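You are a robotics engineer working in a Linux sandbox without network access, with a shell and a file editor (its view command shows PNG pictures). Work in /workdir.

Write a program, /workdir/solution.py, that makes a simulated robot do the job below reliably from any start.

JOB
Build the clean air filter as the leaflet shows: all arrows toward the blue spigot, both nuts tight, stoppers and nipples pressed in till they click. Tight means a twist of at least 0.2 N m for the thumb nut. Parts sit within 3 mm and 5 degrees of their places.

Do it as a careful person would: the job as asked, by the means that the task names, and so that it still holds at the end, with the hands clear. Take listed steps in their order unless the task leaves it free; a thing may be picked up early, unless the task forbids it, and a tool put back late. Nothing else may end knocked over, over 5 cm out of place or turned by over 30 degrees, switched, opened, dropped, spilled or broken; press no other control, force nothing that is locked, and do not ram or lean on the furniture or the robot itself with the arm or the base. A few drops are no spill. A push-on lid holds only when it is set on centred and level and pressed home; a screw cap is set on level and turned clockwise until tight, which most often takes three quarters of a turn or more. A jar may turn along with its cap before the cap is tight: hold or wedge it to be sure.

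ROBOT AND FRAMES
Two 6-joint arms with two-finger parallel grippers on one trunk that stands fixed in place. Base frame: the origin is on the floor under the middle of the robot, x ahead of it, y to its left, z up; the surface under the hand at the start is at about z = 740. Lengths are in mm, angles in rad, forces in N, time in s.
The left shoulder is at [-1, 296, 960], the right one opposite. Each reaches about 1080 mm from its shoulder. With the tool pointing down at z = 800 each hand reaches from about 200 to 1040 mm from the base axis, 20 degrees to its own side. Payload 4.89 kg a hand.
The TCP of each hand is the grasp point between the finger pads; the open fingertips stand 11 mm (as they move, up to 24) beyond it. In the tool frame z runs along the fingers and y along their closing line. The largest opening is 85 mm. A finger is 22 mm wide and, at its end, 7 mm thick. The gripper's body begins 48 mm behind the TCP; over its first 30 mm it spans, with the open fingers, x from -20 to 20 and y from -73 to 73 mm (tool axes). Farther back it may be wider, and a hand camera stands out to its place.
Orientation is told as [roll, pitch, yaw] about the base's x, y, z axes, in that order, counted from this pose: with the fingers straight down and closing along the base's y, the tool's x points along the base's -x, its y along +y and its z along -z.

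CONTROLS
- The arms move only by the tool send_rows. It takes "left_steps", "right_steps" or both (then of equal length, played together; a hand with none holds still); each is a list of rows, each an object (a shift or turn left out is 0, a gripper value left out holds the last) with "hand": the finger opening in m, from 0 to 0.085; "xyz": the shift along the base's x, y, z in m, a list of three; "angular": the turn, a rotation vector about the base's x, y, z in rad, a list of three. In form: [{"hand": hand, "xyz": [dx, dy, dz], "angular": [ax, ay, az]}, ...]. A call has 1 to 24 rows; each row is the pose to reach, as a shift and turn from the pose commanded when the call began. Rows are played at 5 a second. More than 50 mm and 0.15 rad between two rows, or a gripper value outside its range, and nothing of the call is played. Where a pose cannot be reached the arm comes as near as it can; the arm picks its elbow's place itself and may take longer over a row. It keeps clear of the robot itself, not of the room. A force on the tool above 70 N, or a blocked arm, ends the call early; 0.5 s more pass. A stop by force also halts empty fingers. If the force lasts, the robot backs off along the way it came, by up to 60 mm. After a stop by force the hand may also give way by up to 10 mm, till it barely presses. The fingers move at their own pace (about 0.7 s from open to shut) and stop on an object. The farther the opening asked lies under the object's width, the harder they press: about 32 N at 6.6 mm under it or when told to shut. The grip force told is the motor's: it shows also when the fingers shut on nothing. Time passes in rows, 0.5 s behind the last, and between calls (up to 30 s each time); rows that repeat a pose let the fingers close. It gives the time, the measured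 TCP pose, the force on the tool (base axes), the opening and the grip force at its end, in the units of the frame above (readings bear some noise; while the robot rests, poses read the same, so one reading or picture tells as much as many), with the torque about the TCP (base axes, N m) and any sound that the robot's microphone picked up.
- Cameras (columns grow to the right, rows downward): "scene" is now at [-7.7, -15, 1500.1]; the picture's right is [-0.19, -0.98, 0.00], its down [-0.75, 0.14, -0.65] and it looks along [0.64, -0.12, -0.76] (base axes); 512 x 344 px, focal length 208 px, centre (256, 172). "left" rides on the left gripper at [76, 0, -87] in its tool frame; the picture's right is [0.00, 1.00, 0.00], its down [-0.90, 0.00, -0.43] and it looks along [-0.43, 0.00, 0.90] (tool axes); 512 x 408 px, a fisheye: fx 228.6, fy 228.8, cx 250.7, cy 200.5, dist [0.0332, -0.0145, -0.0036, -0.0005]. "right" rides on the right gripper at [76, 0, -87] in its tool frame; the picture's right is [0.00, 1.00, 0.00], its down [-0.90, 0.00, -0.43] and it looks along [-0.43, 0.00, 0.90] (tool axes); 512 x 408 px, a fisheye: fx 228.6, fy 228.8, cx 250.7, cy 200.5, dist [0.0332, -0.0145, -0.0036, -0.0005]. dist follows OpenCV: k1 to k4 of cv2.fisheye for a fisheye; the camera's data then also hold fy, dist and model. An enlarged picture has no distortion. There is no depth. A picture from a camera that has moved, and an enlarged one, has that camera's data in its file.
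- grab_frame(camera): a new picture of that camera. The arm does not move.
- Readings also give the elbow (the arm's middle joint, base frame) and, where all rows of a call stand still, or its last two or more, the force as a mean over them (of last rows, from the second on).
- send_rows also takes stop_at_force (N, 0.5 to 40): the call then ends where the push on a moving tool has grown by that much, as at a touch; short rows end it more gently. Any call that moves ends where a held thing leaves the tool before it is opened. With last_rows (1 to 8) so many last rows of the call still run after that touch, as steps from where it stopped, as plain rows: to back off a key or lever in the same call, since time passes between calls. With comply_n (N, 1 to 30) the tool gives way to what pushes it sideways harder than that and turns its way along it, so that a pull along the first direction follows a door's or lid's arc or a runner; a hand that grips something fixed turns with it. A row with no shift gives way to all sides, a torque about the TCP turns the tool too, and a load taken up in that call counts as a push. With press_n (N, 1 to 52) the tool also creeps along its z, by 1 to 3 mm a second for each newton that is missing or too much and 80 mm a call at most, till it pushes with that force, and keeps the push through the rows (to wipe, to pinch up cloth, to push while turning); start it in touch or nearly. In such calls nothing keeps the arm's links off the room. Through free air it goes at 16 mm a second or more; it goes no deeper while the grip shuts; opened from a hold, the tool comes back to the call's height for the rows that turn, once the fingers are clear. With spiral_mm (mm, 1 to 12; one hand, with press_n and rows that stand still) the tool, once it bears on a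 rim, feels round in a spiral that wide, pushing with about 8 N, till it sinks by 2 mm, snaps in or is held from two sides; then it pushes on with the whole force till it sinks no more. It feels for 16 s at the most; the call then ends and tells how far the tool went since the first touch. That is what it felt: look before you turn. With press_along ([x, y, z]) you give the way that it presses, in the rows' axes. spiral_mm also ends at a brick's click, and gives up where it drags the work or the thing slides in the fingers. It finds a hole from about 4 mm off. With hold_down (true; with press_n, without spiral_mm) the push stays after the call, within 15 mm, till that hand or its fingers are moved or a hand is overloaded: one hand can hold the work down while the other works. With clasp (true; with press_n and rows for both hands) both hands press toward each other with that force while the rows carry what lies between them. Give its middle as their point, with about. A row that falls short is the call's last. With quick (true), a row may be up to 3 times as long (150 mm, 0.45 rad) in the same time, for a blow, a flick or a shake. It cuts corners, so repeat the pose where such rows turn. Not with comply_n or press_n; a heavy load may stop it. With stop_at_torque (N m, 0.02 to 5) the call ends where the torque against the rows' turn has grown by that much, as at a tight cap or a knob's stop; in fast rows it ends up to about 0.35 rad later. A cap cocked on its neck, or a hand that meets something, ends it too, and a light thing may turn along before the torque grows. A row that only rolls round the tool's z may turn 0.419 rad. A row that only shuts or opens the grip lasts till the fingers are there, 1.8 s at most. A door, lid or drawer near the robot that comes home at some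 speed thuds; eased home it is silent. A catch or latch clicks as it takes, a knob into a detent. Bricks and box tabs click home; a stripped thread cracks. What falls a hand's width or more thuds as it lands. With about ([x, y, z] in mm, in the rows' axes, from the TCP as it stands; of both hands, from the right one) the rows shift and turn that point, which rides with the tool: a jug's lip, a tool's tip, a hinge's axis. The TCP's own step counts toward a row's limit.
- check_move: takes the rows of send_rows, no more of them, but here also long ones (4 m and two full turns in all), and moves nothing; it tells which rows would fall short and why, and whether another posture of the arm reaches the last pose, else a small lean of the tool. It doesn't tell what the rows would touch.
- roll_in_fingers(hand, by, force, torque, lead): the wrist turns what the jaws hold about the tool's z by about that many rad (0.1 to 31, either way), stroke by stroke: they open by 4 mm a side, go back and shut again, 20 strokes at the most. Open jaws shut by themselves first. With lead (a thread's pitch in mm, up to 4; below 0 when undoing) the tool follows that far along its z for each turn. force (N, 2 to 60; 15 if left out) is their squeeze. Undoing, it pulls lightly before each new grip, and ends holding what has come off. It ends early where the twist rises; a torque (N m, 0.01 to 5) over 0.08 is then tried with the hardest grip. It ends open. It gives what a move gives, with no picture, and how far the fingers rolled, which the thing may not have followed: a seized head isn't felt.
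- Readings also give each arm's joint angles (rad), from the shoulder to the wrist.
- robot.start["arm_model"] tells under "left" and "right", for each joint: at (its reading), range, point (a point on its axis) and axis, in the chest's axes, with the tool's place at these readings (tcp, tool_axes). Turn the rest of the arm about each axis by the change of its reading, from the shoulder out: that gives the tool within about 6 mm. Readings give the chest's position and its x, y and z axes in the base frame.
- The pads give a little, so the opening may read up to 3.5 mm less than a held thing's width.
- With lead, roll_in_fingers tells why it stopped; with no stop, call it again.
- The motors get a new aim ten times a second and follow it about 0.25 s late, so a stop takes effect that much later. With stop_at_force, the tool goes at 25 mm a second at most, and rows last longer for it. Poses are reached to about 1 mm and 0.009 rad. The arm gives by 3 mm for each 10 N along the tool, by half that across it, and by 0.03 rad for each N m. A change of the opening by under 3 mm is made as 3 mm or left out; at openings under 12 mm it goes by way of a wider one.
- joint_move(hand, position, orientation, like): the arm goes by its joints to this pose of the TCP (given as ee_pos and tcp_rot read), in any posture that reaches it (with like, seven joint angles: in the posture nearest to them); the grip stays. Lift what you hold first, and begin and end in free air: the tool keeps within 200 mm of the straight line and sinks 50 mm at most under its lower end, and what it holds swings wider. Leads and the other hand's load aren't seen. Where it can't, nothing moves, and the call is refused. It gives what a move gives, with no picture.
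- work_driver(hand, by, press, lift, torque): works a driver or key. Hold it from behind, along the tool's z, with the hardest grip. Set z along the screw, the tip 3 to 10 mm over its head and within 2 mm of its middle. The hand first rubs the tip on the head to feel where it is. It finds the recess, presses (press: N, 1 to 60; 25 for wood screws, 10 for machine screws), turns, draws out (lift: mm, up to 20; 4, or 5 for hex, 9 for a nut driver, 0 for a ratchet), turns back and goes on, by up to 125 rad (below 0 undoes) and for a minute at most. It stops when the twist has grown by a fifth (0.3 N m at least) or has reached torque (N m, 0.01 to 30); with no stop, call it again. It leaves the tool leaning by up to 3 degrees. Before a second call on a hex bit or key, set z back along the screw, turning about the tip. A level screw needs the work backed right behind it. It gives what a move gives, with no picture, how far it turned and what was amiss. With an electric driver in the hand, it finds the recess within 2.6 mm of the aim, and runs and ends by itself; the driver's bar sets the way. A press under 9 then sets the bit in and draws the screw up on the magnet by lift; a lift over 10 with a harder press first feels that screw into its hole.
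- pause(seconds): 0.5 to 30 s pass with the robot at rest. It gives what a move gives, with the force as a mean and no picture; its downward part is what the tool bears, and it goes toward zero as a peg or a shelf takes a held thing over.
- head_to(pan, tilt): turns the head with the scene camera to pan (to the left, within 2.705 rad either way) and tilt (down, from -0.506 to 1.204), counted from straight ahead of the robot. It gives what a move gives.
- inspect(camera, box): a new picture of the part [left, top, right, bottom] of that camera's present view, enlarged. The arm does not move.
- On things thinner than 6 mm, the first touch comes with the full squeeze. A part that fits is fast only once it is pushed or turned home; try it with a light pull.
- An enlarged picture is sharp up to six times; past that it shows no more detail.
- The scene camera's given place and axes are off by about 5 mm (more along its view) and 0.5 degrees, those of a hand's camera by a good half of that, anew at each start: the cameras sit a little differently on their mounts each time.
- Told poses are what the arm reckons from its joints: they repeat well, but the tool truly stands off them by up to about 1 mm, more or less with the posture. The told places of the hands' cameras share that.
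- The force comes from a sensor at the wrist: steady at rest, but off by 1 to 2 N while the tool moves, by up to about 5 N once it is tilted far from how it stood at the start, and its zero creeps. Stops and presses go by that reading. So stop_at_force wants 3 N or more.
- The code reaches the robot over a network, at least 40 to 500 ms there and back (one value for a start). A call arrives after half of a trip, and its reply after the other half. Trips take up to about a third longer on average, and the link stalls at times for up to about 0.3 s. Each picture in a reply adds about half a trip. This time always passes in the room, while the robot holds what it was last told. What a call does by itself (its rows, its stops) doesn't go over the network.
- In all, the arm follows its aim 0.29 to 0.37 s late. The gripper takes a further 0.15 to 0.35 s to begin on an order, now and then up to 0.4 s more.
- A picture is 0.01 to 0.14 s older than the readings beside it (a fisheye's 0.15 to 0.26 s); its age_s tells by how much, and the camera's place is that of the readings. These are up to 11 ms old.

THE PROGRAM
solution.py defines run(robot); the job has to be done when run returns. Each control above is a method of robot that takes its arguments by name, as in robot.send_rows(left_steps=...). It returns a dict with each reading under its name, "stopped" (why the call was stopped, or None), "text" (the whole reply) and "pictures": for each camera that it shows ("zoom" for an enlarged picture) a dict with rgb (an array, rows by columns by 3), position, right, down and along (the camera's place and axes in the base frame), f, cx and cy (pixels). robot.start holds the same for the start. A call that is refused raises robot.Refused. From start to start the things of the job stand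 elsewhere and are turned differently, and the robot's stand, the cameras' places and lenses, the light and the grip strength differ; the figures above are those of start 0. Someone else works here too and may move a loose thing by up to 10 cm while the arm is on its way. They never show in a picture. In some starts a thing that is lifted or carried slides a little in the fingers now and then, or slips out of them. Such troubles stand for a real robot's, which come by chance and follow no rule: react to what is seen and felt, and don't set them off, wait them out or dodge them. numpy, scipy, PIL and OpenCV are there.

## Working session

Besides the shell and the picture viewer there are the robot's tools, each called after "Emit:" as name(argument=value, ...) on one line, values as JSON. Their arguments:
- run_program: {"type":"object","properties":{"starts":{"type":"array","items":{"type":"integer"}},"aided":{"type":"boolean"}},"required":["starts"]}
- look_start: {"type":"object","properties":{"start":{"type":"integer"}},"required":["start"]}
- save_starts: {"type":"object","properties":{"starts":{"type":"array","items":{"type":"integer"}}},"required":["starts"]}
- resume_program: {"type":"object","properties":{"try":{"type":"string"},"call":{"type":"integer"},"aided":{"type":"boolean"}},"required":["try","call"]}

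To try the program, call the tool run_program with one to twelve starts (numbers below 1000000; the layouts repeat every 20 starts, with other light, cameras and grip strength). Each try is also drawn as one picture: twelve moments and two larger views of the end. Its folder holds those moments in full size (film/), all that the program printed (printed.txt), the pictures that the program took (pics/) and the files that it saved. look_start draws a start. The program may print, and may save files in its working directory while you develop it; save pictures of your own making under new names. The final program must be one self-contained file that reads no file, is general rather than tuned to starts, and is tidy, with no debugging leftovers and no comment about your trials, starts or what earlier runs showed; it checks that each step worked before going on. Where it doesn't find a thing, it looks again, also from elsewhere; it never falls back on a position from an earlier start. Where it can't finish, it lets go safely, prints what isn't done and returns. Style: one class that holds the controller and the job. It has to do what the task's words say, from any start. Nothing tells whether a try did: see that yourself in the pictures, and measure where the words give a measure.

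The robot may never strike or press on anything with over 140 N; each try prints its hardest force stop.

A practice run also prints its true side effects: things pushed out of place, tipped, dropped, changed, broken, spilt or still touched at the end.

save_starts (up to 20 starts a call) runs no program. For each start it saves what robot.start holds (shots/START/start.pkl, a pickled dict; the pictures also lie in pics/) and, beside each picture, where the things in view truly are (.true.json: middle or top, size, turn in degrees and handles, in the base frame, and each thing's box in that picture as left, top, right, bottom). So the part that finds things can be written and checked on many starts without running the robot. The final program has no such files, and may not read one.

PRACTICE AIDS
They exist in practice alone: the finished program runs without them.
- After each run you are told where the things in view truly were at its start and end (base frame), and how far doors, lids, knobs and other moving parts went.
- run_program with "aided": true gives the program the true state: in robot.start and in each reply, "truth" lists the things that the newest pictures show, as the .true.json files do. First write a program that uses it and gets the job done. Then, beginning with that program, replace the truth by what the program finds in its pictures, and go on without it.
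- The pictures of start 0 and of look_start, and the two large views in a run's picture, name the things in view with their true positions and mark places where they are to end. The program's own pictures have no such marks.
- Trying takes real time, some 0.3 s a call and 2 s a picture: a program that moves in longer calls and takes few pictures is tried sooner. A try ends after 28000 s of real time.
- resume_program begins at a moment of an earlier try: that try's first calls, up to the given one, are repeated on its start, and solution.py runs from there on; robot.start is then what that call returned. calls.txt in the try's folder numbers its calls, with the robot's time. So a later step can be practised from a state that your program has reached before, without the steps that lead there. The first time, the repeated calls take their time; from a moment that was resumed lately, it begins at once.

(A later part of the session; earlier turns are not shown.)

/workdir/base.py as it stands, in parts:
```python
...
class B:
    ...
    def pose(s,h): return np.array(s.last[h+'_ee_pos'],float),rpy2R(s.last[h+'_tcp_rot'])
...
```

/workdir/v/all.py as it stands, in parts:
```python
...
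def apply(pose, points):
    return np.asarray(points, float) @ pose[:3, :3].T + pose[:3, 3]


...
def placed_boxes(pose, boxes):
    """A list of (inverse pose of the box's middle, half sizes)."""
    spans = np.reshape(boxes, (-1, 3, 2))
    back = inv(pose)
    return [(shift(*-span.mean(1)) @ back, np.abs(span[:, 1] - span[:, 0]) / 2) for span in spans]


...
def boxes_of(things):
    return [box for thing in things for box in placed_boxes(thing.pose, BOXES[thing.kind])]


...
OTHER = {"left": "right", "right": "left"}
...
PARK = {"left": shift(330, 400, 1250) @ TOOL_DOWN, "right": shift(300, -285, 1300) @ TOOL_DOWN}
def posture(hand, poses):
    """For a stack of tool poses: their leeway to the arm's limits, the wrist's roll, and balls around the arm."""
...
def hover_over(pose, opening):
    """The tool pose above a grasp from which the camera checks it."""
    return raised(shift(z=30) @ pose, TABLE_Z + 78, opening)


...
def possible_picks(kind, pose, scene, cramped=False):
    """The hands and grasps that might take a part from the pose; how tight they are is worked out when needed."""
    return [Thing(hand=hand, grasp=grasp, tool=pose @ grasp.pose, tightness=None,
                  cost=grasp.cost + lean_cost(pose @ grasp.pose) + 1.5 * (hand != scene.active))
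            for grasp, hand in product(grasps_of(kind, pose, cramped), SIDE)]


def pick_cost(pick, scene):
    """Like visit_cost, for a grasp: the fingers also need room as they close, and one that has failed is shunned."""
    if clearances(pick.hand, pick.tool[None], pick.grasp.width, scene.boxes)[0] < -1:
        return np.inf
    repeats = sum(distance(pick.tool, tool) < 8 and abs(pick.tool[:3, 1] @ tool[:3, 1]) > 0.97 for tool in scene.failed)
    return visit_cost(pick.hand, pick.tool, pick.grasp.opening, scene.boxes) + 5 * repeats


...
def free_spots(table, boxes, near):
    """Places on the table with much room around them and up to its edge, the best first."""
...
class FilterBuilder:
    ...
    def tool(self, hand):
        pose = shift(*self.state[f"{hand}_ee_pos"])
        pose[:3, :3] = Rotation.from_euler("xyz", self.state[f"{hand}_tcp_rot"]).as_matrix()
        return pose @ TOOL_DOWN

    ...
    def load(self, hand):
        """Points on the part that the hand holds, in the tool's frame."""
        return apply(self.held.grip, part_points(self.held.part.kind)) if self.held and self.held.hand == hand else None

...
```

```bash
cd /workdir; cat > t70.py <<'E'
from dev import *
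d=pickle.load(open('runs/024_start2011/p285.pkl','rb'))
T=d['tool']; print(T)
def apart(hand,T):
    b=posture(hand,T[None])[2][0]; parked=apply(PARK[OTHER[hand]],[(0,0,-40),(0,0,-200)])
    return np.linalg.norm(b[:,None]-parked,axis=-1).min(1), b
print(apart('left',T)); print(posture('left',T[None])[0])
pb=posture('right',PARK['right'][None])[2][0]; print(pb)
b=apart('left',T)[1]; print(np.linalg.norm(b[:,None]-pb,axis=-1).round())
things=[Thing(kind=k,pose=v) for k,v in d['fixtures'].items()]+[Thing(**t) for t in d['fitted']]
loose=[Thing(**t) for t in d['loose']]
part=[p for p in loose if p.kind=='stopper'][0]; print(part.pose)
boxes=boxes_of(things+[p for p in loose if p is not part]); tab=d['fixtures']['table']; print(tab)
room=boxes_of(t for t in things if t.kind in('table','leaflet'))+placed_boxes(tab,[(-350,350,-500,500,0,108)])
sc=Thing(boxes=boxes,room=room,active='left',failed=[],spots=free_spots(tab,boxes,part.pose[:3,3]))
pk=possible_picks('stopper',part.pose,sc)
for p in pk:
    c=pick_cost(p,sc)
    if c<np.inf: print(p.hand,p.tool[:3,3],p.tool[:3,2],p.tool[:3,0],round(p.cost,1),round(c,1),apart(p.hand,hover_over(p.tool,50))[0].min().round())
E
python t70.py; grep -h "other arm" runs/0*/log.txt runs/0*/printed.txt 2>/dev/null | wc -l; grep -l "other arm" runs/0*/log.txt
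```

```text
[[  -0.76    0.11    0.64  354.6 ]
 [   0.09    0.99   -0.07 -412.6 ]
 [  -0.65    0.01   -0.76  887.1 ]
 [   0.      0.      0.      1.  ]]
(array([339.71, 294.42, 287.92, 302.69, 312.93, 332.28, 414.72, 335.57, 300.53, 337.23]), array([[ 205.86,  -25.78, 1141.64],
       [ 241.29, -128.83, 1097.42],
       [ 264.91, -197.53, 1067.94],
       [ 307.44, -259.73, 1038.46],
       [ 307.02, -289.27, 1027.18],
       [ 297.98, -262.98, 1008.46],
       [ 189.34,   83.77, 1185.86],
       [ 163.83, -294.15, 1033.44],
       [ 189.42, -395.64, 1083.39],
       [ 234.4 , -400.26, 1029.95]]))
[0.31]
[[ -33.77 -413.39 1399.27]
 [  66.65 -412.97 1460.48]
 [ 133.59 -412.69 1501.29]
 [ 200.61 -432.41 1542.1 ]
 [ 226.19 -422.31 1557.72]
 [ 200.57 -422.41 1512.1 ]
 [-134.1  -433.81 1338.06]
 [ 185.   -285.48 1542.1 ]
 [ 300.   -285.   1557.1 ]
 [ 300.   -285.   1487.1 ]]
[[523. 521. 533. 571. 575. 543. 566. 478. 499. 442.]
 [498. 493. 505. 540. 546. 510. 540. 475. 489. 424.]
 [496. 490. 501. 533. 540. 502. 537. 489. 498. 430.]
 [520. 509. 518. 543. 550. 512. 561. 519. 519. 449.]
 [520. 511. 520. 545. 553. 514. 559. 529. 530. 460.]
 [534. 529. 541. 568. 576. 537. 570. 546. 549. 479.]
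 [585. 581. 591. 627. 629. 602. 629. 513. 535. 489.]
 [433. 454. 484. 528. 543. 497. 448. 509. 541. 474.]
 [387. 397. 422. 460. 476. 430. 413. 472. 499. 433.]
 [457. 462. 482. 514. 528. 484. 482. 527. 544. 476.]]
[[   0.     -0.1    -0.99  367.62]
 [   0.     -0.99    0.1  -448.83]
 [  -1.      0.     -0.    748.59]
 [   0.      0.      0.      1.  ]]
[[   1.      0.01    0.    650.37]
 [  -0.01    1.      0.   -182.14]
 [   0.      0.      1.    740.  ]
 [   0.      0.      0.      1.  ]]
right [ 360.65 -448.12  765.59] [-0. -0. -1.] [ 0.99 -0.1   0.  ] 1.5 0.8 818.0
right [ 360.65 -448.12  765.59] [-0. -0. -1.] [ 0.99 -0.1   0.  ] 3.5 0.8 818.0
right [ 360.65 -448.12  765.59] [-0. -0. -1.] [-0.99  0.1   0.  ] 1.5 0.1 818.0
right [ 360.65 -448.12  765.59] [-0. -0. -1.] [-0.99  0.1   0.  ] 3.5 0.1 818.0
left [ 364.85 -448.55  767.62] [ 0.26 -0.03 -0.97] [ 0.96 -0.1   0.26] 1.5 0.6 278.0
left [ 364.85 -448.55  767.62] [ 0.26 -0.03 -0.97] [ 0.96 -0.1   0.26] 3.5 0.6 278.0
left [ 364.85 -448.55  767.62] [ 0.26 -0.03 -0.97] [-0.96  0.1  -0.26] 1.5 0.3 278.0
left [ 364.85 -448.55  767.62] [ 0.26 -0.03 -0.97] [-0.96  0.1  -0.26] 3.5 0.3 278.0
right [ 356.46 -447.68  767.62] [-0.26  0.03 -0.97] [ 0.96 -0.1  -0.26] 3.0 0.8 825.0
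right [ 356.46 -447.68  767.62] [-0.26  0.03 -0.97] [ 0.96 -0.1  -0.26] 5.0 0.8 825.0
right [ 356.46 -447.68  767.62] [-0.26  0.03 -0.97] [-0.96  0.1   0.26] 3.0 0.1 825.0
right [ 356.46 -447.68  767.62] [-0.26  0.03 -0.97] [-0.96  0.1   0.26] 5.0 0.1 825.0
left [ 359.92 -448.04  767.87] [ 0.5  -0.05 -0.87] [ 0.86 -0.09  0.5 ] 3.3 0.6 298.0
left [ 359.92 -448.04  767.87] [ 0.5  -0.05 -0.87] [ 0.86 -0.09  0.5 ] 5.3 0.6 298.0
left [ 359.92 -448.04  767.87] [ 0.5  -0.05 -0.87] [-0.86  0.09 -0.5 ] 3.3 0.3 298.0
left [ 359.92 -448.04  767.87] [ 0.5  -0.05 -0.87] [-0.86  0.09 -0.5 ] 5.3 0.3 298.0
left [ 348.87 -446.9   769.12] [ 0.5  -0.05 -0.87] [ 0.86 -0.09  0.5 ] 4.3 0.6 297.0
left [ 348.87 -446.9   769.12] [ 0.5  -0.05 -0.87] [ 0.86 -0.09  0.5 ] 6.3 0.6 297.0
left [ 348.87 -446.9   769.12] [ 0.5  -0.05 -0.87] [-0.86  0.09 -0.5 ] 4.3 0.3 297.0
left [ 348.87 -446.9   769.12] [ 0.5  -0.05 -0.87] [-0.86  0.09 -0.5 ] 6.3 0.3 297.0
left [ 347.62 -446.78  771.28] [ 0.5  -0.05 -0.87] [ 0.86 -0.09  0.5 ] 6.3 0.6 297.0
left [ 347.62 -446.78  771.28] [ 0.5  -0.05 -0.87] [ 0.86 -0.09  0.5 ] 8.3 0.6 297.0
left [ 347.62 -446.78  771.28] [ 0.5  -0.05 -0.87] [-0.86  0.09 -0.5 ] 6.3 0.3 297.0
left [ 347.62 -446.78  771.28] [ 0.5  -0.05 -0.87] [-0.86  0.09 -0.5 ] 8.3 0.3 297.0
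right [ 361.39 -448.19  767.87] [-0.5   0.05 -0.87] [ 0.86 -0.09 -0.5 ] 4.8 0.9 842.0
right [ 361.39 -448.19  767.87] [-0.5   0.05 -0.87] [ 0.86 -0.09 -0.5 ] 6.8 0.9 842.0
right [ 361.39 -448.19  767.87] [-0.5   0.05 -0.87] [-0.86  0.09  0.5 ] 4.8 0.1 842.0
right [ 361.39 -448.19  767.87] [-0.5   0.05 -0.87] [-0.86  0.09  0.5 ] 6.8 0.1 842.0
right [ 372.44 -449.33  769.12] [-0.5   0.05 -0.87] [ 0.86 -0.09 -0.5 ] 5.8 0.9 845.0
right [ 372.44 -449.33  769.12] [-0.5   0.05 -0.87] [ 0.86 -0.09 -0.5 ] 7.8 0.9 845.0
right [ 372.44 -449.33  769.12] [-0.5   0.05 -0.87] [-0.86  0.09  0.5 ] 5.8 0.1 845.0
right [ 372.44 -449.33  769.12] [-0.5   0.05 -0.87] [-0.86  0.09  0.5 ] 7.8 0.1 845.0
right [ 373.69 -449.46  771.28] [-0.5   0.05 -0.87] [ 0.86 -0.09 -0.5 ] 7.8 0.9 845.0
right [ 373.69 -449.46  771.28] [-0.5   0.05 -0.87] [ 0.86 -0.09 -0.5 ] 9.8 0.9 845.0
right [ 373.69 -449.46  771.28] [-0.5   0.05 -0.87] [-0.86  0.09  0.5 ] 7.8 0.1 845.0
right [ 373.69 -449.46  771.28] [-0.5   0.05 -0.87] [-0.86  0.09  0.5 ] 9.8 0.1 845.0
left [ 356.23 -447.66  767.05] [ 0.64 -0.07 -0.77] [ 0.76 -0.08  0.64] 4.8 0.6 322.0
left [ 356.23 -447.66  767.05] [ 0.64 -0.07 -0.77] [ 0.76 -0.08  0.64] 6.8 0.6 322.0
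left [ 356.23 -447.66  767.05] [ 0.64 -0.07 -0.77] [-0.76  0.08 -0.64] 4.8 0.3 322.0
left [ 356.23 -447.66  767.05] [ 0.64 -0.07 -0.77] [-0.76  0.08 -0.64] 6.8 0.3 322.0
left [ 345.86 -446.59  767.05] [ 0.64 -0.07 -0.77] [ 0.76 -0.08  0.64] 5.8 0.6 321.0
left [ 345.86 -446.59  767.05] [ 0.64 -0.07 -0.77] [ 0.76 -0.08  0.64] 7.8 0.6 321.0
left [ 345.86 -446.59  767.05] [ 0.64 -0.07 -0.77] [-0.76  0.08 -0.64] 5.8 0.3 321.0
left [ 345.86 -446.59  767.05] [ 0.64 -0.07 -0.77] [-0.76  0.08 -0.64] 7.8 0.3 321.0
left [ 343.9  -446.39  768.66] [ 0.64 -0.07 -0.77] [ 0.76 -0.08  0.64] 7.8 0.6 321.0
left [ 343.9  -446.39  768.66] [ 0.64 -0.07 -0.77] [ 0.76 -0.08  0.64] 9.8 0.6 321.0
left [ 343.9  -446.39  768.66] [ 0.64 -0.07 -0.77] [-0.76  0.08 -0.64] 7.8 0.3 321.0
left [ 343.9  -446.39  768.66] [ 0.64 -0.07 -0.77] [-0.76  0.08 -0.64] 9.8 0.3 321.0
right [ 365.08 -448.57  767.05] [-0.64  0.07 -0.77] [ 0.76 -0.08 -0.64] 6.3 0.9 859.0
right [ 365.08 -448.57  767.05] [-0.64  0.07 -0.77] [ 0.76 -0.08 -0.64] 8.3 0.9 859.0
right [ 365.08 -448.57  767.05] [-0.64  0.07 -0.77] [-0.76  0.08  0.64] 6.3 0.1 859.0
right [ 365.08 -448.57  767.05] [-0.64  0.07 -0.77] [-0.76  0.08  0.64] 8.3 0.1 859.0
right [ 375.45 -449.64  767.05] [-0.64  0.07 -0.77] [ 0.76 -0.08 -0.64] 7.3 0.9 862.0
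right [ 375.45 -449.64  767.05] [-0.64  0.07 -0.77] [ 0.76 -0.08 -0.64] 9.3 0.9 862.0
right [ 375.45 -449.64  767.05] [-0.64  0.07 -0.77] [-0.76  0.08  0.64] 7.3 0.1 862.0
right [ 375.45 -449.64  767.05] [-0.64  0.07 -0.77] [-0.76  0.08  0.64] 9.3 0.1 862.0
right [ 377.41 -449.84  768.66] [-0.64  0.07 -0.77] [ 0.76 -0.08 -0.64] 9.3 0.9 862.0
right [ 377.41 -449.84  768.66] [-0.64  0.07 -0.77] [ 0.76 -0.08 -0.64] 11.3 0.9 862.0
right [ 377.41 -449.84  768.66] [-0.64  0.07 -0.77] [-0.76  0.08  0.64] 9.3 0.1 862.0
right [ 377.41 -449.84  768.66] [-0.64  0.07 -0.77] [-0.76  0.08  0.64] 11.3 0.1 862.0
left [ 352.65 -447.29  765.44] [ 0.76 -0.08 -0.64] [ 0.64 -0.07  0.77] 7.0 0.6 350.0
left [ 352.65 -447.29  765.44] [ 0.76 -0.08 -0.64] [ 0.64 -0.07  0.77] 9.0 0.6 350.0
left [ 352.65 -447.29  765.44] [ 0.76 -0.08 -0.64] [-0.64  0.07 -0.77] 7.0 0.3 350.0
left [ 352.65 -447.29  765.44] [ 0.76 -0.08 -0.64] [-0.64  0.07 -0.77] 9.0 0.3 350.0
left [ 343.95 -446.4   765.44] [ 0.76 -0.08 -0.64] [ 0.64 -0.07  0.77] 8.0 0.6 350.0
left [ 343.95 -446.4   765.44] [ 0.76 -0.08 -0.64] [ 0.64 -0.07  0.77] 10.0 0.6 350.0
left [ 343.95 -446.4   765.44] [ 0.76 -0.08 -0.64] [-0.64  0.07 -0.77] 8.0 0.3 350.0
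left [ 343.95 -446.4   765.44] [ 0.76 -0.08 -0.64] [-0.64  0.07 -0.77] 10.0 0.3 350.0
left [ 340.7  -446.06  765.44] [ 0.76 -0.08 -0.64] [ 0.64 -0.07  0.77] 10.0 0.6 350.0
left [ 340.7  -446.06  765.44] [ 0.76 -0.08 -0.64] [ 0.64 -0.07  0.77] 12.0 0.6 350.0
left [ 340.7  -446.06  765.44] [ 0.76 -0.08 -0.64] [-0.64  0.07 -0.77] 10.0 0.3 350.0
left [ 340.7  -446.06  765.44] [ 0.76 -0.08 -0.64] [-0.64  0.07 -0.77] 12.0 0.3 350.0
right [ 368.66 -448.94  765.44] [-0.76  0.08 -0.64] [-0.64  0.07  0.77] 8.5 0.1 879.0
right [ 368.66 -448.94  765.44] [-0.76  0.08 -0.64] [-0.64  0.07  0.77] 10.5 0.1 879.0
right [ 377.36 -449.83  765.44] [-0.76  0.08 -0.64] [-0.64  0.07  0.77] 9.5 0.1 882.0
right [ 377.36 -449.83  765.44] [-0.76  0.08 -0.64] [-0.64  0.07  0.77] 11.5 0.1 882.0
right [ 380.61 -450.17  765.44] [-0.76  0.08 -0.64] [-0.64  0.07  0.77] 11.5 0.1 883.0
right [ 380.61 -450.17  765.44] [-0.76  0.08 -0.64] [-0.64  0.07  0.77] 13.5 0.1 883.0
left [ 361.49 -440.01  770.98] [-0.03 -0.34 -0.94] [ 0.99 -0.1  -0.  ] 1.8 0.7 268.0
left [ 361.49 -440.01  770.98] [-0.03 -0.34 -0.94] [ 0.99 -0.1  -0.  ] 3.8 0.7 268.0
left [ 361.49 -440.01  770.98] [-0.03 -0.34 -0.94] [-0.99  0.1   0.  ] 1.8 0.3 268.0
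right [ 361.49 -440.01  770.98] [-0.03 -0.34 -0.94] [-0.99  0.1   0.  ] 3.3 0.0 766.0
left [ 361.49 -440.01  770.98] [-0.03 -0.34 -0.94] [-0.99  0.1   0.  ] 3.8 0.3 268.0
right [ 361.49 -440.01  770.98] [-0.03 -0.34 -0.94] [-0.99  0.1   0.  ] 5.3 0.0 766.0
left [ 363.94 -439.56  772.89] [ 0.22 -0.36 -0.91] [ 0.97 -0.01  0.24] 3.5 0.6 264.0
left [ 363.94 -439.56  772.89] [ 0.22 -0.36 -0.91] [ 0.97 -0.01  0.24] 5.5 0.6 264.0
left [ 363.94 -439.56  772.89] [ 0.22 -0.36 -0.91] [-0.97  0.01 -0.24] 3.5 0.3 264.0
left [ 363.94 -439.56  772.89] [ 0.22 -0.36 -0.91] [-0.97  0.01 -0.24] 5.5 0.3 264.0
left [ 359.18 -439.07  772.89] [-0.29 -0.3  -0.91] [ 0.95 -0.19 -0.24] 3.5 0.7 289.0
left [ 359.18 -439.07  772.89] [-0.29 -0.3  -0.91] [ 0.95 -0.19 -0.24] 5.5 0.7 289.0
left [ 359.18 -439.07  772.89] [-0.29 -0.3  -0.91] [-0.95  0.19  0.24] 3.5 0.3 289.0
right [ 359.18 -439.07  772.89] [-0.29 -0.3  -0.91] [-0.95  0.19  0.24] 5.0 0.0 766.0
left [ 359.18 -439.07  772.89] [-0.29 -0.3  -0.91] [-0.95  0.19  0.24] 5.5 0.3 289.0
right [ 359.18 -439.07  772.89] [-0.29 -0.3  -0.91] [-0.95  0.19  0.24] 7.0 0.0 766.0
left [ 356.91 -438.75  773.13] [ 0.47 -0.35 -0.81] [0.88 0.08 0.47] 5.7 0.6 294.0
left [ 356.91 -438.75  773.13] [ 0.47 -0.35 -0.81] [0.88 0.08 0.47] 7.7 0.6 294.0
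left [ 356.91 -438.75  773.13] [ 0.47 -0.35 -0.81] [-0.88 -0.08 -0.47] 5.7 0.3 294.0
left [ 356.91 -438.75  773.13] [ 0.47 -0.35 -0.81] [-0.88 -0.08 -0.47] 7.7 0.3 294.0
left [ 354.44 -438.5   773.13] [ 0.47 -0.35 -0.81] [0.88 0.08 0.47] 6.7 0.6 295.0
left [ 354.44 -438.5   773.13] [ 0.47 -0.35 -0.81] [0.88 0.08 0.47] 8.7 0.6 295.0
left [ 354.44 -438.5   773.13] [ 0.47 -0.35 -0.81] [-0.88 -0.08 -0.47] 6.7 0.3 295.0
left [ 354.44 -438.5   773.13] [ 0.47 -0.35 -0.81] [-0.88 -0.08 -0.47] 8.7 0.3 295.0
right [ 366.23 -439.71  773.13] [-0.53 -0.24 -0.81] [-0.84  0.26  0.47] 7.2 0.0 784.0
right [ 366.23 -439.71  773.13] [-0.53 -0.24 -0.81] [-0.84  0.26  0.47] 9.2 0.0 784.0
right [ 368.7  -439.96  773.13] [-0.53 -0.24 -0.81] [-0.84  0.26  0.47] 8.2 0.0 784.0
right [ 368.7  -439.96  773.13] [-0.53 -0.24 -0.81] [-0.84  0.26  0.47] 10.2 0.0 784.0
left [ 352.12 -438.54  772.35] [ 0.61 -0.33 -0.72] [0.78 0.14 0.6 ] 7.7 0.6 330.0
left [ 352.12 -438.54  772.35] [ 0.61 -0.33 -0.72] [0.78 0.14 0.6 ] 9.7 0.6 330.0
left [ 352.12 -438.54  772.35] [ 0.61 -0.33 -0.72] [-0.78 -0.14 -0.6 ] 7.7 0.3 330.0
left [ 352.12 -438.54  772.35] [ 0.61 -0.33 -0.72] [-0.78 -0.14 -0.6 ] 9.7 0.3 330.0
left [ 350.97 -438.43  772.35] [ 0.61 -0.33 -0.72] [0.78 0.14 0.6 ] 8.3 0.6 330.0
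left [ 350.97 -438.43  772.35] [ 0.61 -0.33 -0.72] [0.78 0.14 0.6 ] 10.3 0.6 330.0
left [ 350.97 -438.43  772.35] [ 0.61 -0.33 -0.72] [-0.78 -0.14 -0.6 ] 8.3 0.3 330.0
left [ 350.97 -438.43  772.35] [ 0.61 -0.33 -0.72] [-0.78 -0.14 -0.6 ] 10.3 0.3 330.0
right [ 370.96 -440.48  772.35] [-0.67 -0.19 -0.72] [-0.74  0.3   0.6 ] 9.2 0.0 805.0
right [ 370.96 -440.48  772.35] [-0.67 -0.19 -0.72] [-0.74  0.3   0.6 ] 11.2 0.0 805.0
right [ 372.11 -440.6   772.35] [-0.67 -0.19 -0.72] [-0.74  0.3   0.6 ] 9.8 0.0 805.0
right [ 372.11 -440.6   772.35] [-0.67 -0.19 -0.72] [-0.74  0.3   0.6 ] 11.8 0.0 805.0
left [ 347.33 -438.6   770.85] [ 0.74 -0.3  -0.6 ] [0.67 0.19 0.72] 10.5 0.6 364.0
left [ 347.33 -438.6   770.85] [ 0.74 -0.3  -0.6 ] [0.67 0.19 0.72] 12.5 0.6 364.0
left [ 347.33 -438.6   770.85] [ 0.74 -0.3  -0.6 ] [-0.67 -0.19 -0.72] 10.5 0.3 364.0
left [ 347.33 -438.6   770.85] [ 0.74 -0.3  -0.6 ] [-0.67 -0.19 -0.72] 12.5 0.3 364.0
left [ 347.23 -438.59  770.85] [ 0.74 -0.3  -0.6 ] [0.67 0.19 0.72] 10.6 0.6 364.0
left [ 347.23 -438.59  770.85] [ 0.74 -0.3  -0.6 ] [0.67 0.19 0.72] 12.6 0.6 364.0
left [ 347.23 -438.59  770.85] [ 0.74 -0.3  -0.6 ] [-0.67 -0.19 -0.72] 10.6 0.3 364.0
left [ 347.23 -438.59  770.85] [ 0.74 -0.3  -0.6 ] [-0.67 -0.19 -0.72] 12.6 0.3 364.0
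right [ 375.63 -441.51  770.85] [-0.78 -0.14 -0.6 ] [-0.61  0.33  0.72] 12.0 0.1 833.0
right [ 375.63 -441.51  770.85] [-0.78 -0.14 -0.6 ] [-0.61  0.33  0.72] 14.0 0.1 833.0
right [ 375.74 -441.52  770.85] [-0.78 -0.14 -0.6 ] [-0.61  0.33  0.72] 12.1 0.1 833.0
right [ 375.74 -441.52  770.85] [-0.78 -0.14 -0.6 ] [-0.61  0.33  0.72] 14.1 0.1 833.0
right [ 359.82 -456.22  770.98] [ 0.03  0.34 -0.94] [-0.99  0.1  -0.  ] 3.3 0.2 838.0
right [ 359.82 -456.22  770.98] [ 0.03  0.34 -0.94] [-0.99  0.1  -0.  ] 5.3 0.2 838.0
right [ 359.82 -456.22  770.98] [ 0.03  0.34 -0.94] [ 0.99 -0.1   0.  ] 3.3 0.7 838.0
right [ 359.82 -456.22  770.98] [ 0.03  0.34 -0.94] [ 0.99 -0.1   0.  ] 5.3 0.7 838.0
right [ 357.37 -456.67  772.89] [-0.22  0.36 -0.91] [-0.97  0.01  0.24] 5.0 0.2 869.0
right [ 357.37 -456.67  772.89] [-0.22  0.36 -0.91] [-0.97  0.01  0.24] 7.0 0.2 869.0
right [ 357.37 -456.67  772.89] [-0.22  0.36 -0.91] [ 0.97 -0.01 -0.24] 5.0 0.7 869.0
right [ 357.37 -456.67  772.89] [-0.22  0.36 -0.91] [ 0.97 -0.01 -0.24] 7.0 0.7 869.0
right [ 364.4  -457.48  773.13] [-0.47  0.35 -0.81] [-0.88 -0.08  0.47] 7.2 0.2 894.0
right [ 364.4  -457.48  773.13] [-0.47  0.35 -0.81] [-0.88 -0.08  0.47] 9.2 0.2 894.0
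right [ 364.4  -457.48  773.13] [-0.47  0.35 -0.81] [ 0.88  0.08 -0.47] 7.2 0.8 894.0
right [ 364.4  -457.48  773.13] [-0.47  0.35 -0.81] [ 0.88  0.08 -0.47] 9.2 0.8 894.0
right [ 366.87 -457.73  773.13] [-0.47  0.35 -0.81] [-0.88 -0.08  0.47] 8.2 0.2 895.0
right [ 366.87 -457.73  773.13] [-0.47  0.35 -0.81] [-0.88 -0.08  0.47] 10.2 0.2 895.0
right [ 366.87 -457.73  773.13] [-0.47  0.35 -0.81] [ 0.88  0.08 -0.47] 8.2 0.8 895.0
right [ 366.87 -457.73  773.13] [-0.47  0.35 -0.81] [ 0.88  0.08 -0.47] 10.2 0.8 895.0
right [ 369.19 -457.69  772.35] [-0.61  0.33 -0.72] [-0.78 -0.14  0.6 ] 9.2 0.2 907.0
right [ 369.19 -457.69  772.35] [-0.61  0.33 -0.72] [-0.78 -0.14  0.6 ] 11.2 0.2 907.0
right [ 369.19 -457.69  772.35] [-0.61  0.33 -0.72] [ 0.78  0.14 -0.6 ] 9.2 0.8 907.0
right [ 369.19 -457.69  772.35] [-0.61  0.33 -0.72] [ 0.78  0.14 -0.6 ] 11.2 0.8 907.0
right [ 370.34 -457.81  772.35] [-0.61  0.33 -0.72] [-0.78 -0.14  0.6 ] 9.8 0.2 908.0
right [ 370.34 -457.81  772.35] [-0.61  0.33 -0.72] [-0.78 -0.14  0.6 ] 11.8 0.2 908.0
right [ 370.34 -457.81  772.35] [-0.61  0.33 -0.72] [ 0.78  0.14 -0.6 ] 9.8 0.8 908.0
right [ 370.34 -457.81  772.35] [-0.61  0.33 -0.72] [ 0.78  0.14 -0.6 ] 11.8 0.8 908.0
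right [ 373.97 -457.63  770.85] [-0.74  0.3  -0.6 ] [-0.67 -0.19  0.72] 12.0 0.2 917.0
right [ 373.97 -457.63  770.85] [-0.74  0.3  -0.6 ] [-0.67 -0.19  0.72] 14.0 0.2 917.0
right [ 373.97 -457.63  770.85] [-0.74  0.3  -0.6 ] [ 0.67  0.19 -0.72] 12.0 0.8 917.0
right [ 373.97 -457.63  770.85] [-0.74  0.3  -0.6 ] [ 0.67  0.19 -0.72] 14.0 0.8 917.0
right [ 374.08 -457.64  770.85] [-0.74  0.3  -0.6 ] [-0.67 -0.19  0.72] 12.1 0.2 917.0
right [ 374.08 -457.64  770.85] [-0.74  0.3  -0.6 ] [-0.67 -0.19  0.72] 14.1 0.2 917.0
right [ 374.08 -457.64  770.85] [-0.74  0.3  -0.6 ] [ 0.67  0.19 -0.72] 12.1 0.8 917.0
right [ 374.08 -457.64  770.85] [-0.74  0.3  -0.6 ] [ 0.67  0.19 -0.72] 14.1 0.8 917.0
left [ 345.68 -454.72  770.85] [ 0.78  0.14 -0.6 ] [-0.61  0.33 -0.72] 10.5 0.3 349.0
left [ 345.68 -454.72  770.85] [ 0.78  0.14 -0.6 ] [-0.61  0.33 -0.72] 12.5 0.3 349.0
left [ 345.68 -454.72  770.85] [ 0.78  0.14 -0.6 ] [ 0.61 -0.33  0.72] 10.5 0.6 349.0
left [ 345.68 -454.72  770.85] [ 0.78  0.14 -0.6 ] [ 0.61 -0.33  0.72] 12.5 0.6 349.0
left [ 345.57 -454.71  770.85] [ 0.78  0.14 -0.6 ] [-0.61  0.33 -0.72] 10.6 0.3 349.0
left [ 345.57 -454.71  770.85] [ 0.78  0.14 -0.6 ] [-0.61  0.33 -0.72] 12.6 0.3 349.0
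left [ 345.57 -454.71  770.85] [ 0.78  0.14 -0.6 ] [ 0.61 -0.33  0.72] 10.6 0.6 349.0
left [ 345.57 -454.71  770.85] [ 0.78  0.14 -0.6 ] [ 0.61 -0.33  0.72] 12.6 0.6 349.0
right [ 364.53 -448.52  765.59] [ 0. -0. -1.] [-0.1  -0.99  0.  ] 6.5 0.6 818.0
right [ 364.53 -448.52  765.59] [ 0. -0. -1.] [-0.1  -0.99  0.  ] 8.5 0.6 818.0
right [ 364.53 -448.52  765.59] [ 0. -0. -1.] [ 0.1   0.99 -0.  ] 6.5 0.3 818.0
right [ 364.53 -448.52  765.59] [ 0. -0. -1.] [ 0.1   0.99 -0.  ] 8.5 0.3 818.0
left [ 364.1  -452.71  767.62] [-0.03 -0.26 -0.97] [-0.1  -0.96  0.26] 6.5 0.8 280.0
right [ 364.1  -452.71  767.62] [-0.03 -0.26 -0.97] [-0.1  -0.96  0.26] 8.0 0.5 786.0
left [ 364.1  -452.71  767.62] [-0.03 -0.26 -0.97] [-0.1  -0.96  0.26] 8.5 0.8 280.0
right [ 364.1  -452.71  767.62] [-0.03 -0.26 -0.97] [-0.1  -0.96  0.26] 10.0 0.5 786.0
left [ 364.1  -452.71  767.62] [-0.03 -0.26 -0.97] [ 0.1   0.96 -0.26] 6.5 0.2 280.0
right [ 364.1  -452.71  767.62] [-0.03 -0.26 -0.97] [ 0.1   0.96 -0.26] 8.0 0.4 786.0
left [ 364.1  -452.71  767.62] [-0.03 -0.26 -0.97] [ 0.1   0.96 -0.26] 8.5 0.2 280.0
right [ 364.1  -452.71  767.62] [-0.03 -0.26 -0.97] [ 0.1   0.96 -0.26] 10.0 0.4 786.0
right [ 364.97 -444.32  767.62] [ 0.03  0.26 -0.97] [-0.1  -0.96 -0.26] 8.0 0.7 848.0
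right [ 364.97 -444.32  767.62] [ 0.03  0.26 -0.97] [-0.1  -0.96 -0.26] 10.0 0.7 848.0
right [ 364.97 -444.32  767.62] [ 0.03  0.26 -0.97] [0.1  0.96 0.26] 8.0 0.3 848.0
right [ 364.97 -444.32  767.62] [ 0.03  0.26 -0.97] [0.1  0.96 0.26] 10.0 0.3 848.0
left [ 364.61 -447.78  767.87] [-0.05 -0.5  -0.87] [-0.09 -0.86  0.5 ] 8.3 0.8 289.0
right [ 364.61 -447.78  767.87] [-0.05 -0.5  -0.87] [-0.09 -0.86  0.5 ] 9.8 0.5 755.0
left [ 364.61 -447.78  767.87] [-0.05 -0.5  -0.87] [-0.09 -0.86  0.5 ] 10.3 0.8 289.0
right [ 364.61 -447.78  767.87] [-0.05 -0.5  -0.87] [-0.09 -0.86  0.5 ] 11.8 0.5 755.0
left [ 364.61 -447.78  767.87] [-0.05 -0.5  -0.87] [ 0.09  0.86 -0.5 ] 8.3 0.2 289.0
right [ 364.61 -447.78  767.87] [-0.05 -0.5  -0.87] [ 0.09  0.86 -0.5 ] 9.8 0.5 755.0
left [ 364.61 -447.78  767.87] [-0.05 -0.5  -0.87] [ 0.09  0.86 -0.5 ] 10.3 0.2 289.0
right [ 364.61 -447.78  767.87] [-0.05 -0.5  -0.87] [ 0.09  0.86 -0.5 ] 11.8 0.5 755.0
left [ 365.75 -436.73  769.12] [-0.05 -0.5  -0.87] [-0.09 -0.86  0.5 ] 9.3 0.8 288.0
right [ 365.75 -436.73  769.12] [-0.05 -0.5  -0.87] [-0.09 -0.86  0.5 ] 10.8 0.5 746.0
left [ 365.75 -436.73  769.12] [-0.05 -0.5  -0.87] [-0.09 -0.86  0.5 ] 11.3 0.8 288.0
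right [ 365.75 -436.73  769.12] [-0.05 -0.5  -0.87] [-0.09 -0.86  0.5 ] 12.8 0.5 746.0
left [ 365.75 -436.73  769.12] [-0.05 -0.5  -0.87] [ 0.09  0.86 -0.5 ] 9.3 0.2 288.0
right [ 365.75 -436.73  769.12] [-0.05 -0.5  -0.87] [ 0.09  0.86 -0.5 ] 10.8 0.5 746.0
left [ 365.75 -436.73  769.12] [-0.05 -0.5  -0.87] [ 0.09  0.86 -0.5 ] 11.3 0.2 288.0
right [ 365.75 -436.73  769.12] [-0.05 -0.5  -0.87] [ 0.09  0.86 -0.5 ] 12.8 0.5 746.0
left [ 365.87 -435.48  771.28] [-0.05 -0.5  -0.87] [-0.09 -0.86  0.5 ] 11.3 0.8 288.0
right [ 365.87 -435.48  771.28] [-0.05 -0.5  -0.87] [-0.09 -0.86  0.5 ] 12.8 0.5 744.0
left [ 365.87 -435.48  771.28] [-0.05 -0.5  -0.87] [-0.09 -0.86  0.5 ] 13.3 0.8 288.0
right [ 365.87 -435.48  771.28] [-0.05 -0.5  -0.87] [-0.09 -0.86  0.5 ] 14.8 0.5 744.0
left [ 365.87 -435.48  771.28] [-0.05 -0.5  -0.87] [ 0.09  0.86 -0.5 ] 11.3 0.2 288.0
right [ 365.87 -435.48  771.28] [-0.05 -0.5  -0.87] [ 0.09  0.86 -0.5 ] 12.8 0.5 744.0
left [ 365.87 -435.48  771.28] [-0.05 -0.5  -0.87] [ 0.09  0.86 -0.5 ] 13.3 0.2 288.0
right [ 365.87 -435.48  771.28] [-0.05 -0.5  -0.87] [ 0.09  0.86 -0.5 ] 14.8 0.5 744.0
right [ 364.46 -449.25  767.87] [ 0.05  0.5  -0.87] [-0.09 -0.86 -0.5 ] 9.8 0.7 849.0
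right [ 364.46 -449.25  767.87] [ 0.05  0.5  -0.87] [-0.09 -0.86 -0.5 ] 11.8 0.7 849.0
right [ 364.46 -449.25  767.87] [ 0.05  0.5  -0.87] [0.09 0.86 0.5 ] 9.8 0.2 849.0
right [ 364.46 -449.25  767.87] [ 0.05  0.5  -0.87] [0.09 0.86 0.5 ] 11.8 0.2 849.0
right [ 363.32 -460.3   769.12] [ 0.05  0.5  -0.87] [-0.09 -0.86 -0.5 ] 10.8 0.7 850.0
right [ 363.32 -460.3   769.12] [ 0.05  0.5  -0.87] [-0.09 -0.86 -0.5 ] 12.8 0.7 850.0
right [ 363.32 -460.3   769.12] [ 0.05  0.5  -0.87] [0.09 0.86 0.5 ] 10.8 0.2 850.0
right [ 363.32 -460.3   769.12] [ 0.05  0.5  -0.87] [0.09 0.86 0.5 ] 12.8 0.2 850.0
right [ 363.19 -461.55  771.28] [ 0.05  0.5  -0.87] [-0.09 -0.86 -0.5 ] 12.8 0.7 850.0
right [ 363.19 -461.55  771.28] [ 0.05  0.5  -0.87] [-0.09 -0.86 -0.5 ] 14.8 0.7 850.0
right [ 363.19 -461.55  771.28] [ 0.05  0.5  -0.87] [0.09 0.86 0.5 ] 12.8 0.2 850.0
right [ 363.19 -461.55  771.28] [ 0.05  0.5  -0.87] [0.09 0.86 0.5 ] 14.8 0.2 850.0
left [ 364.99 -444.09  767.05] [-0.07 -0.64 -0.77] [-0.08 -0.76  0.64] 9.8 0.8 313.0
right [ 364.99 -444.09  767.05] [-0.07 -0.64 -0.77] [-0.08 -0.76  0.64] 11.3 0.4 727.0
left [ 364.99 -444.09  767.05] [-0.07 -0.64 -0.77] [-0.08 -0.76  0.64] 11.8 0.8 313.0
right [ 364.99 -444.09  767.05] [-0.07 -0.64 -0.77] [-0.08 -0.76  0.64] 13.3 0.4 727.0
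left [ 364.99 -444.09  767.05] [-0.07 -0.64 -0.77] [ 0.08  0.76 -0.64] 9.8 0.2 313.0
right [ 364.99 -444.09  767.05] [-0.07 -0.64 -0.77] [ 0.08  0.76 -0.64] 11.3 0.5 727.0
left [ 364.99 -444.09  767.05] [-0.07 -0.64 -0.77] [ 0.08  0.76 -0.64] 11.8 0.2 313.0
right [ 364.99 -444.09  767.05] [-0.07 -0.64 -0.77] [ 0.08  0.76 -0.64] 13.3 0.5 727.0
left [ 366.06 -433.72  767.05] [-0.07 -0.64 -0.77] [-0.08 -0.76  0.64] 10.8 0.8 314.0
right [ 366.06 -433.72  767.05] [-0.07 -0.64 -0.77] [-0.08 -0.76  0.64] 12.3 0.4 717.0
left [ 366.06 -433.72  767.05] [-0.07 -0.64 -0.77] [-0.08 -0.76  0.64] 12.8 0.8 314.0
right [ 366.06 -433.72  767.05] [-0.07 -0.64 -0.77] [-0.08 -0.76  0.64] 14.3 0.4 717.0
left [ 366.06 -433.72  767.05] [-0.07 -0.64 -0.77] [ 0.08  0.76 -0.64] 10.8 0.2 314.0
right [ 366.06 -433.72  767.05] [-0.07 -0.64 -0.77] [ 0.08  0.76 -0.64] 12.3 0.5 717.0
left [ 366.06 -433.72  767.05] [-0.07 -0.64 -0.77] [ 0.08  0.76 -0.64] 12.8 0.2 314.0
right [ 366.06 -433.72  767.05] [-0.07 -0.64 -0.77] [ 0.08  0.76 -0.64] 14.3 0.5 717.0
left [ 366.26 -431.76  768.66] [-0.07 -0.64 -0.77] [-0.08 -0.76  0.64] 12.8 0.8 314.0
right [ 366.26 -431.76  768.66] [-0.07 -0.64 -0.77] [-0.08 -0.76  0.64] 14.3 0.4 715.0
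left [ 366.26 -431.76  768.66] [-0.07 -0.64 -0.77] [-0.08 -0.76  0.64] 14.8 0.8 314.0
right [ 366.26 -431.76  768.66] [-0.07 -0.64 -0.77] [-0.08 -0.76  0.64] 16.3 0.4 715.0
left [ 366.26 -431.76  768.66] [-0.07 -0.64 -0.77] [ 0.08  0.76 -0.64] 12.8 0.2 314.0
right [ 366.26 -431.76  768.66] [-0.07 -0.64 -0.77] [ 0.08  0.76 -0.64] 14.3 0.5 715.0
left [ 366.26 -431.76  768.66] [-0.07 -0.64 -0.77] [ 0.08  0.76 -0.64] 14.8 0.2 314.0
right [ 366.26 -431.76  768.66] [-0.07 -0.64 -0.77] [ 0.08  0.76 -0.64] 16.3 0.5 715.0
right [ 364.08 -452.94  767.05] [ 0.07  0.64 -0.77] [-0.08 -0.76 -0.64] 11.3 3.1 867.0
right [ 364.08 -452.94  767.05] [ 0.07  0.64 -0.77] [-0.08 -0.76 -0.64] 13.3 3.2 867.0
right [ 364.08 -452.94  767.05] [ 0.07  0.64 -0.77] [0.08 0.76 0.64] 11.3 2.5 867.0
right [ 364.08 -452.94  767.05] [ 0.07  0.64 -0.77] [0.08 0.76 0.64] 13.3 2.6 867.0
left [ 365.36 -440.51  765.44] [-0.08 -0.76 -0.64] [-0.07 -0.64  0.77] 12.0 0.8 348.0
left [ 365.36 -440.51  765.44] [-0.08 -0.76 -0.64] [-0.07 -0.64  0.77] 14.0 0.8 348.0
left [ 365.36 -440.51  765.44] [-0.08 -0.76 -0.64] [ 0.07  0.64 -0.77] 12.0 0.2 348.0
right [ 365.36 -440.51  765.44] [-0.08 -0.76 -0.64] [ 0.07  0.64 -0.77] 13.5 0.6 707.0
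left [ 365.36 -440.51  765.44] [-0.08 -0.76 -0.64] [ 0.07  0.64 -0.77] 14.0 0.2 348.0
right [ 365.36 -440.51  765.44] [-0.08 -0.76 -0.64] [ 0.07  0.64 -0.77] 15.5 0.6 707.0
left [ 366.25 -431.81  765.44] [-0.08 -0.76 -0.64] [-0.07 -0.64  0.77] 13.0 0.8 349.0
left [ 366.25 -431.81  765.44] [-0.08 -0.76 -0.64] [-0.07 -0.64  0.77] 15.0 0.8 349.0
left [ 366.25 -431.81  765.44] [-0.08 -0.76 -0.64] [ 0.07  0.64 -0.77] 13.0 0.2 349.0
right [ 366.25 -431.81  765.44] [-0.08 -0.76 -0.64] [ 0.07  0.64 -0.77] 14.5 0.6 699.0
left [ 366.25 -431.81  765.44] [-0.08 -0.76 -0.64] [ 0.07  0.64 -0.77] 15.0 0.2 349.0
right [ 366.25 -431.81  765.44] [-0.08 -0.76 -0.64] [ 0.07  0.64 -0.77] 16.5 0.6 699.0
left [ 366.59 -428.56  765.44] [-0.08 -0.76 -0.64] [-0.07 -0.64  0.77] 15.0 0.8 350.0
left [ 366.59 -428.56  765.44] [-0.08 -0.76 -0.64] [-0.07 -0.64  0.77] 17.0 0.8 350.0
left [ 366.59 -428.56  765.44] [-0.08 -0.76 -0.64] [ 0.07  0.64 -0.77] 15.0 0.2 350.0
right [ 366.59 -428.56  765.44] [-0.08 -0.76 -0.64] [ 0.07  0.64 -0.77] 16.5 0.6 696.0
left [ 366.59 -428.56  765.44] [-0.08 -0.76 -0.64] [ 0.07  0.64 -0.77] 17.0 0.2 350.0
right [ 366.59 -428.56  765.44] [-0.08 -0.76 -0.64] [ 0.07  0.64 -0.77] 18.5 0.6 696.0
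116
runs/012_start11/log.txt
runs/024_start2011/log.txt
```

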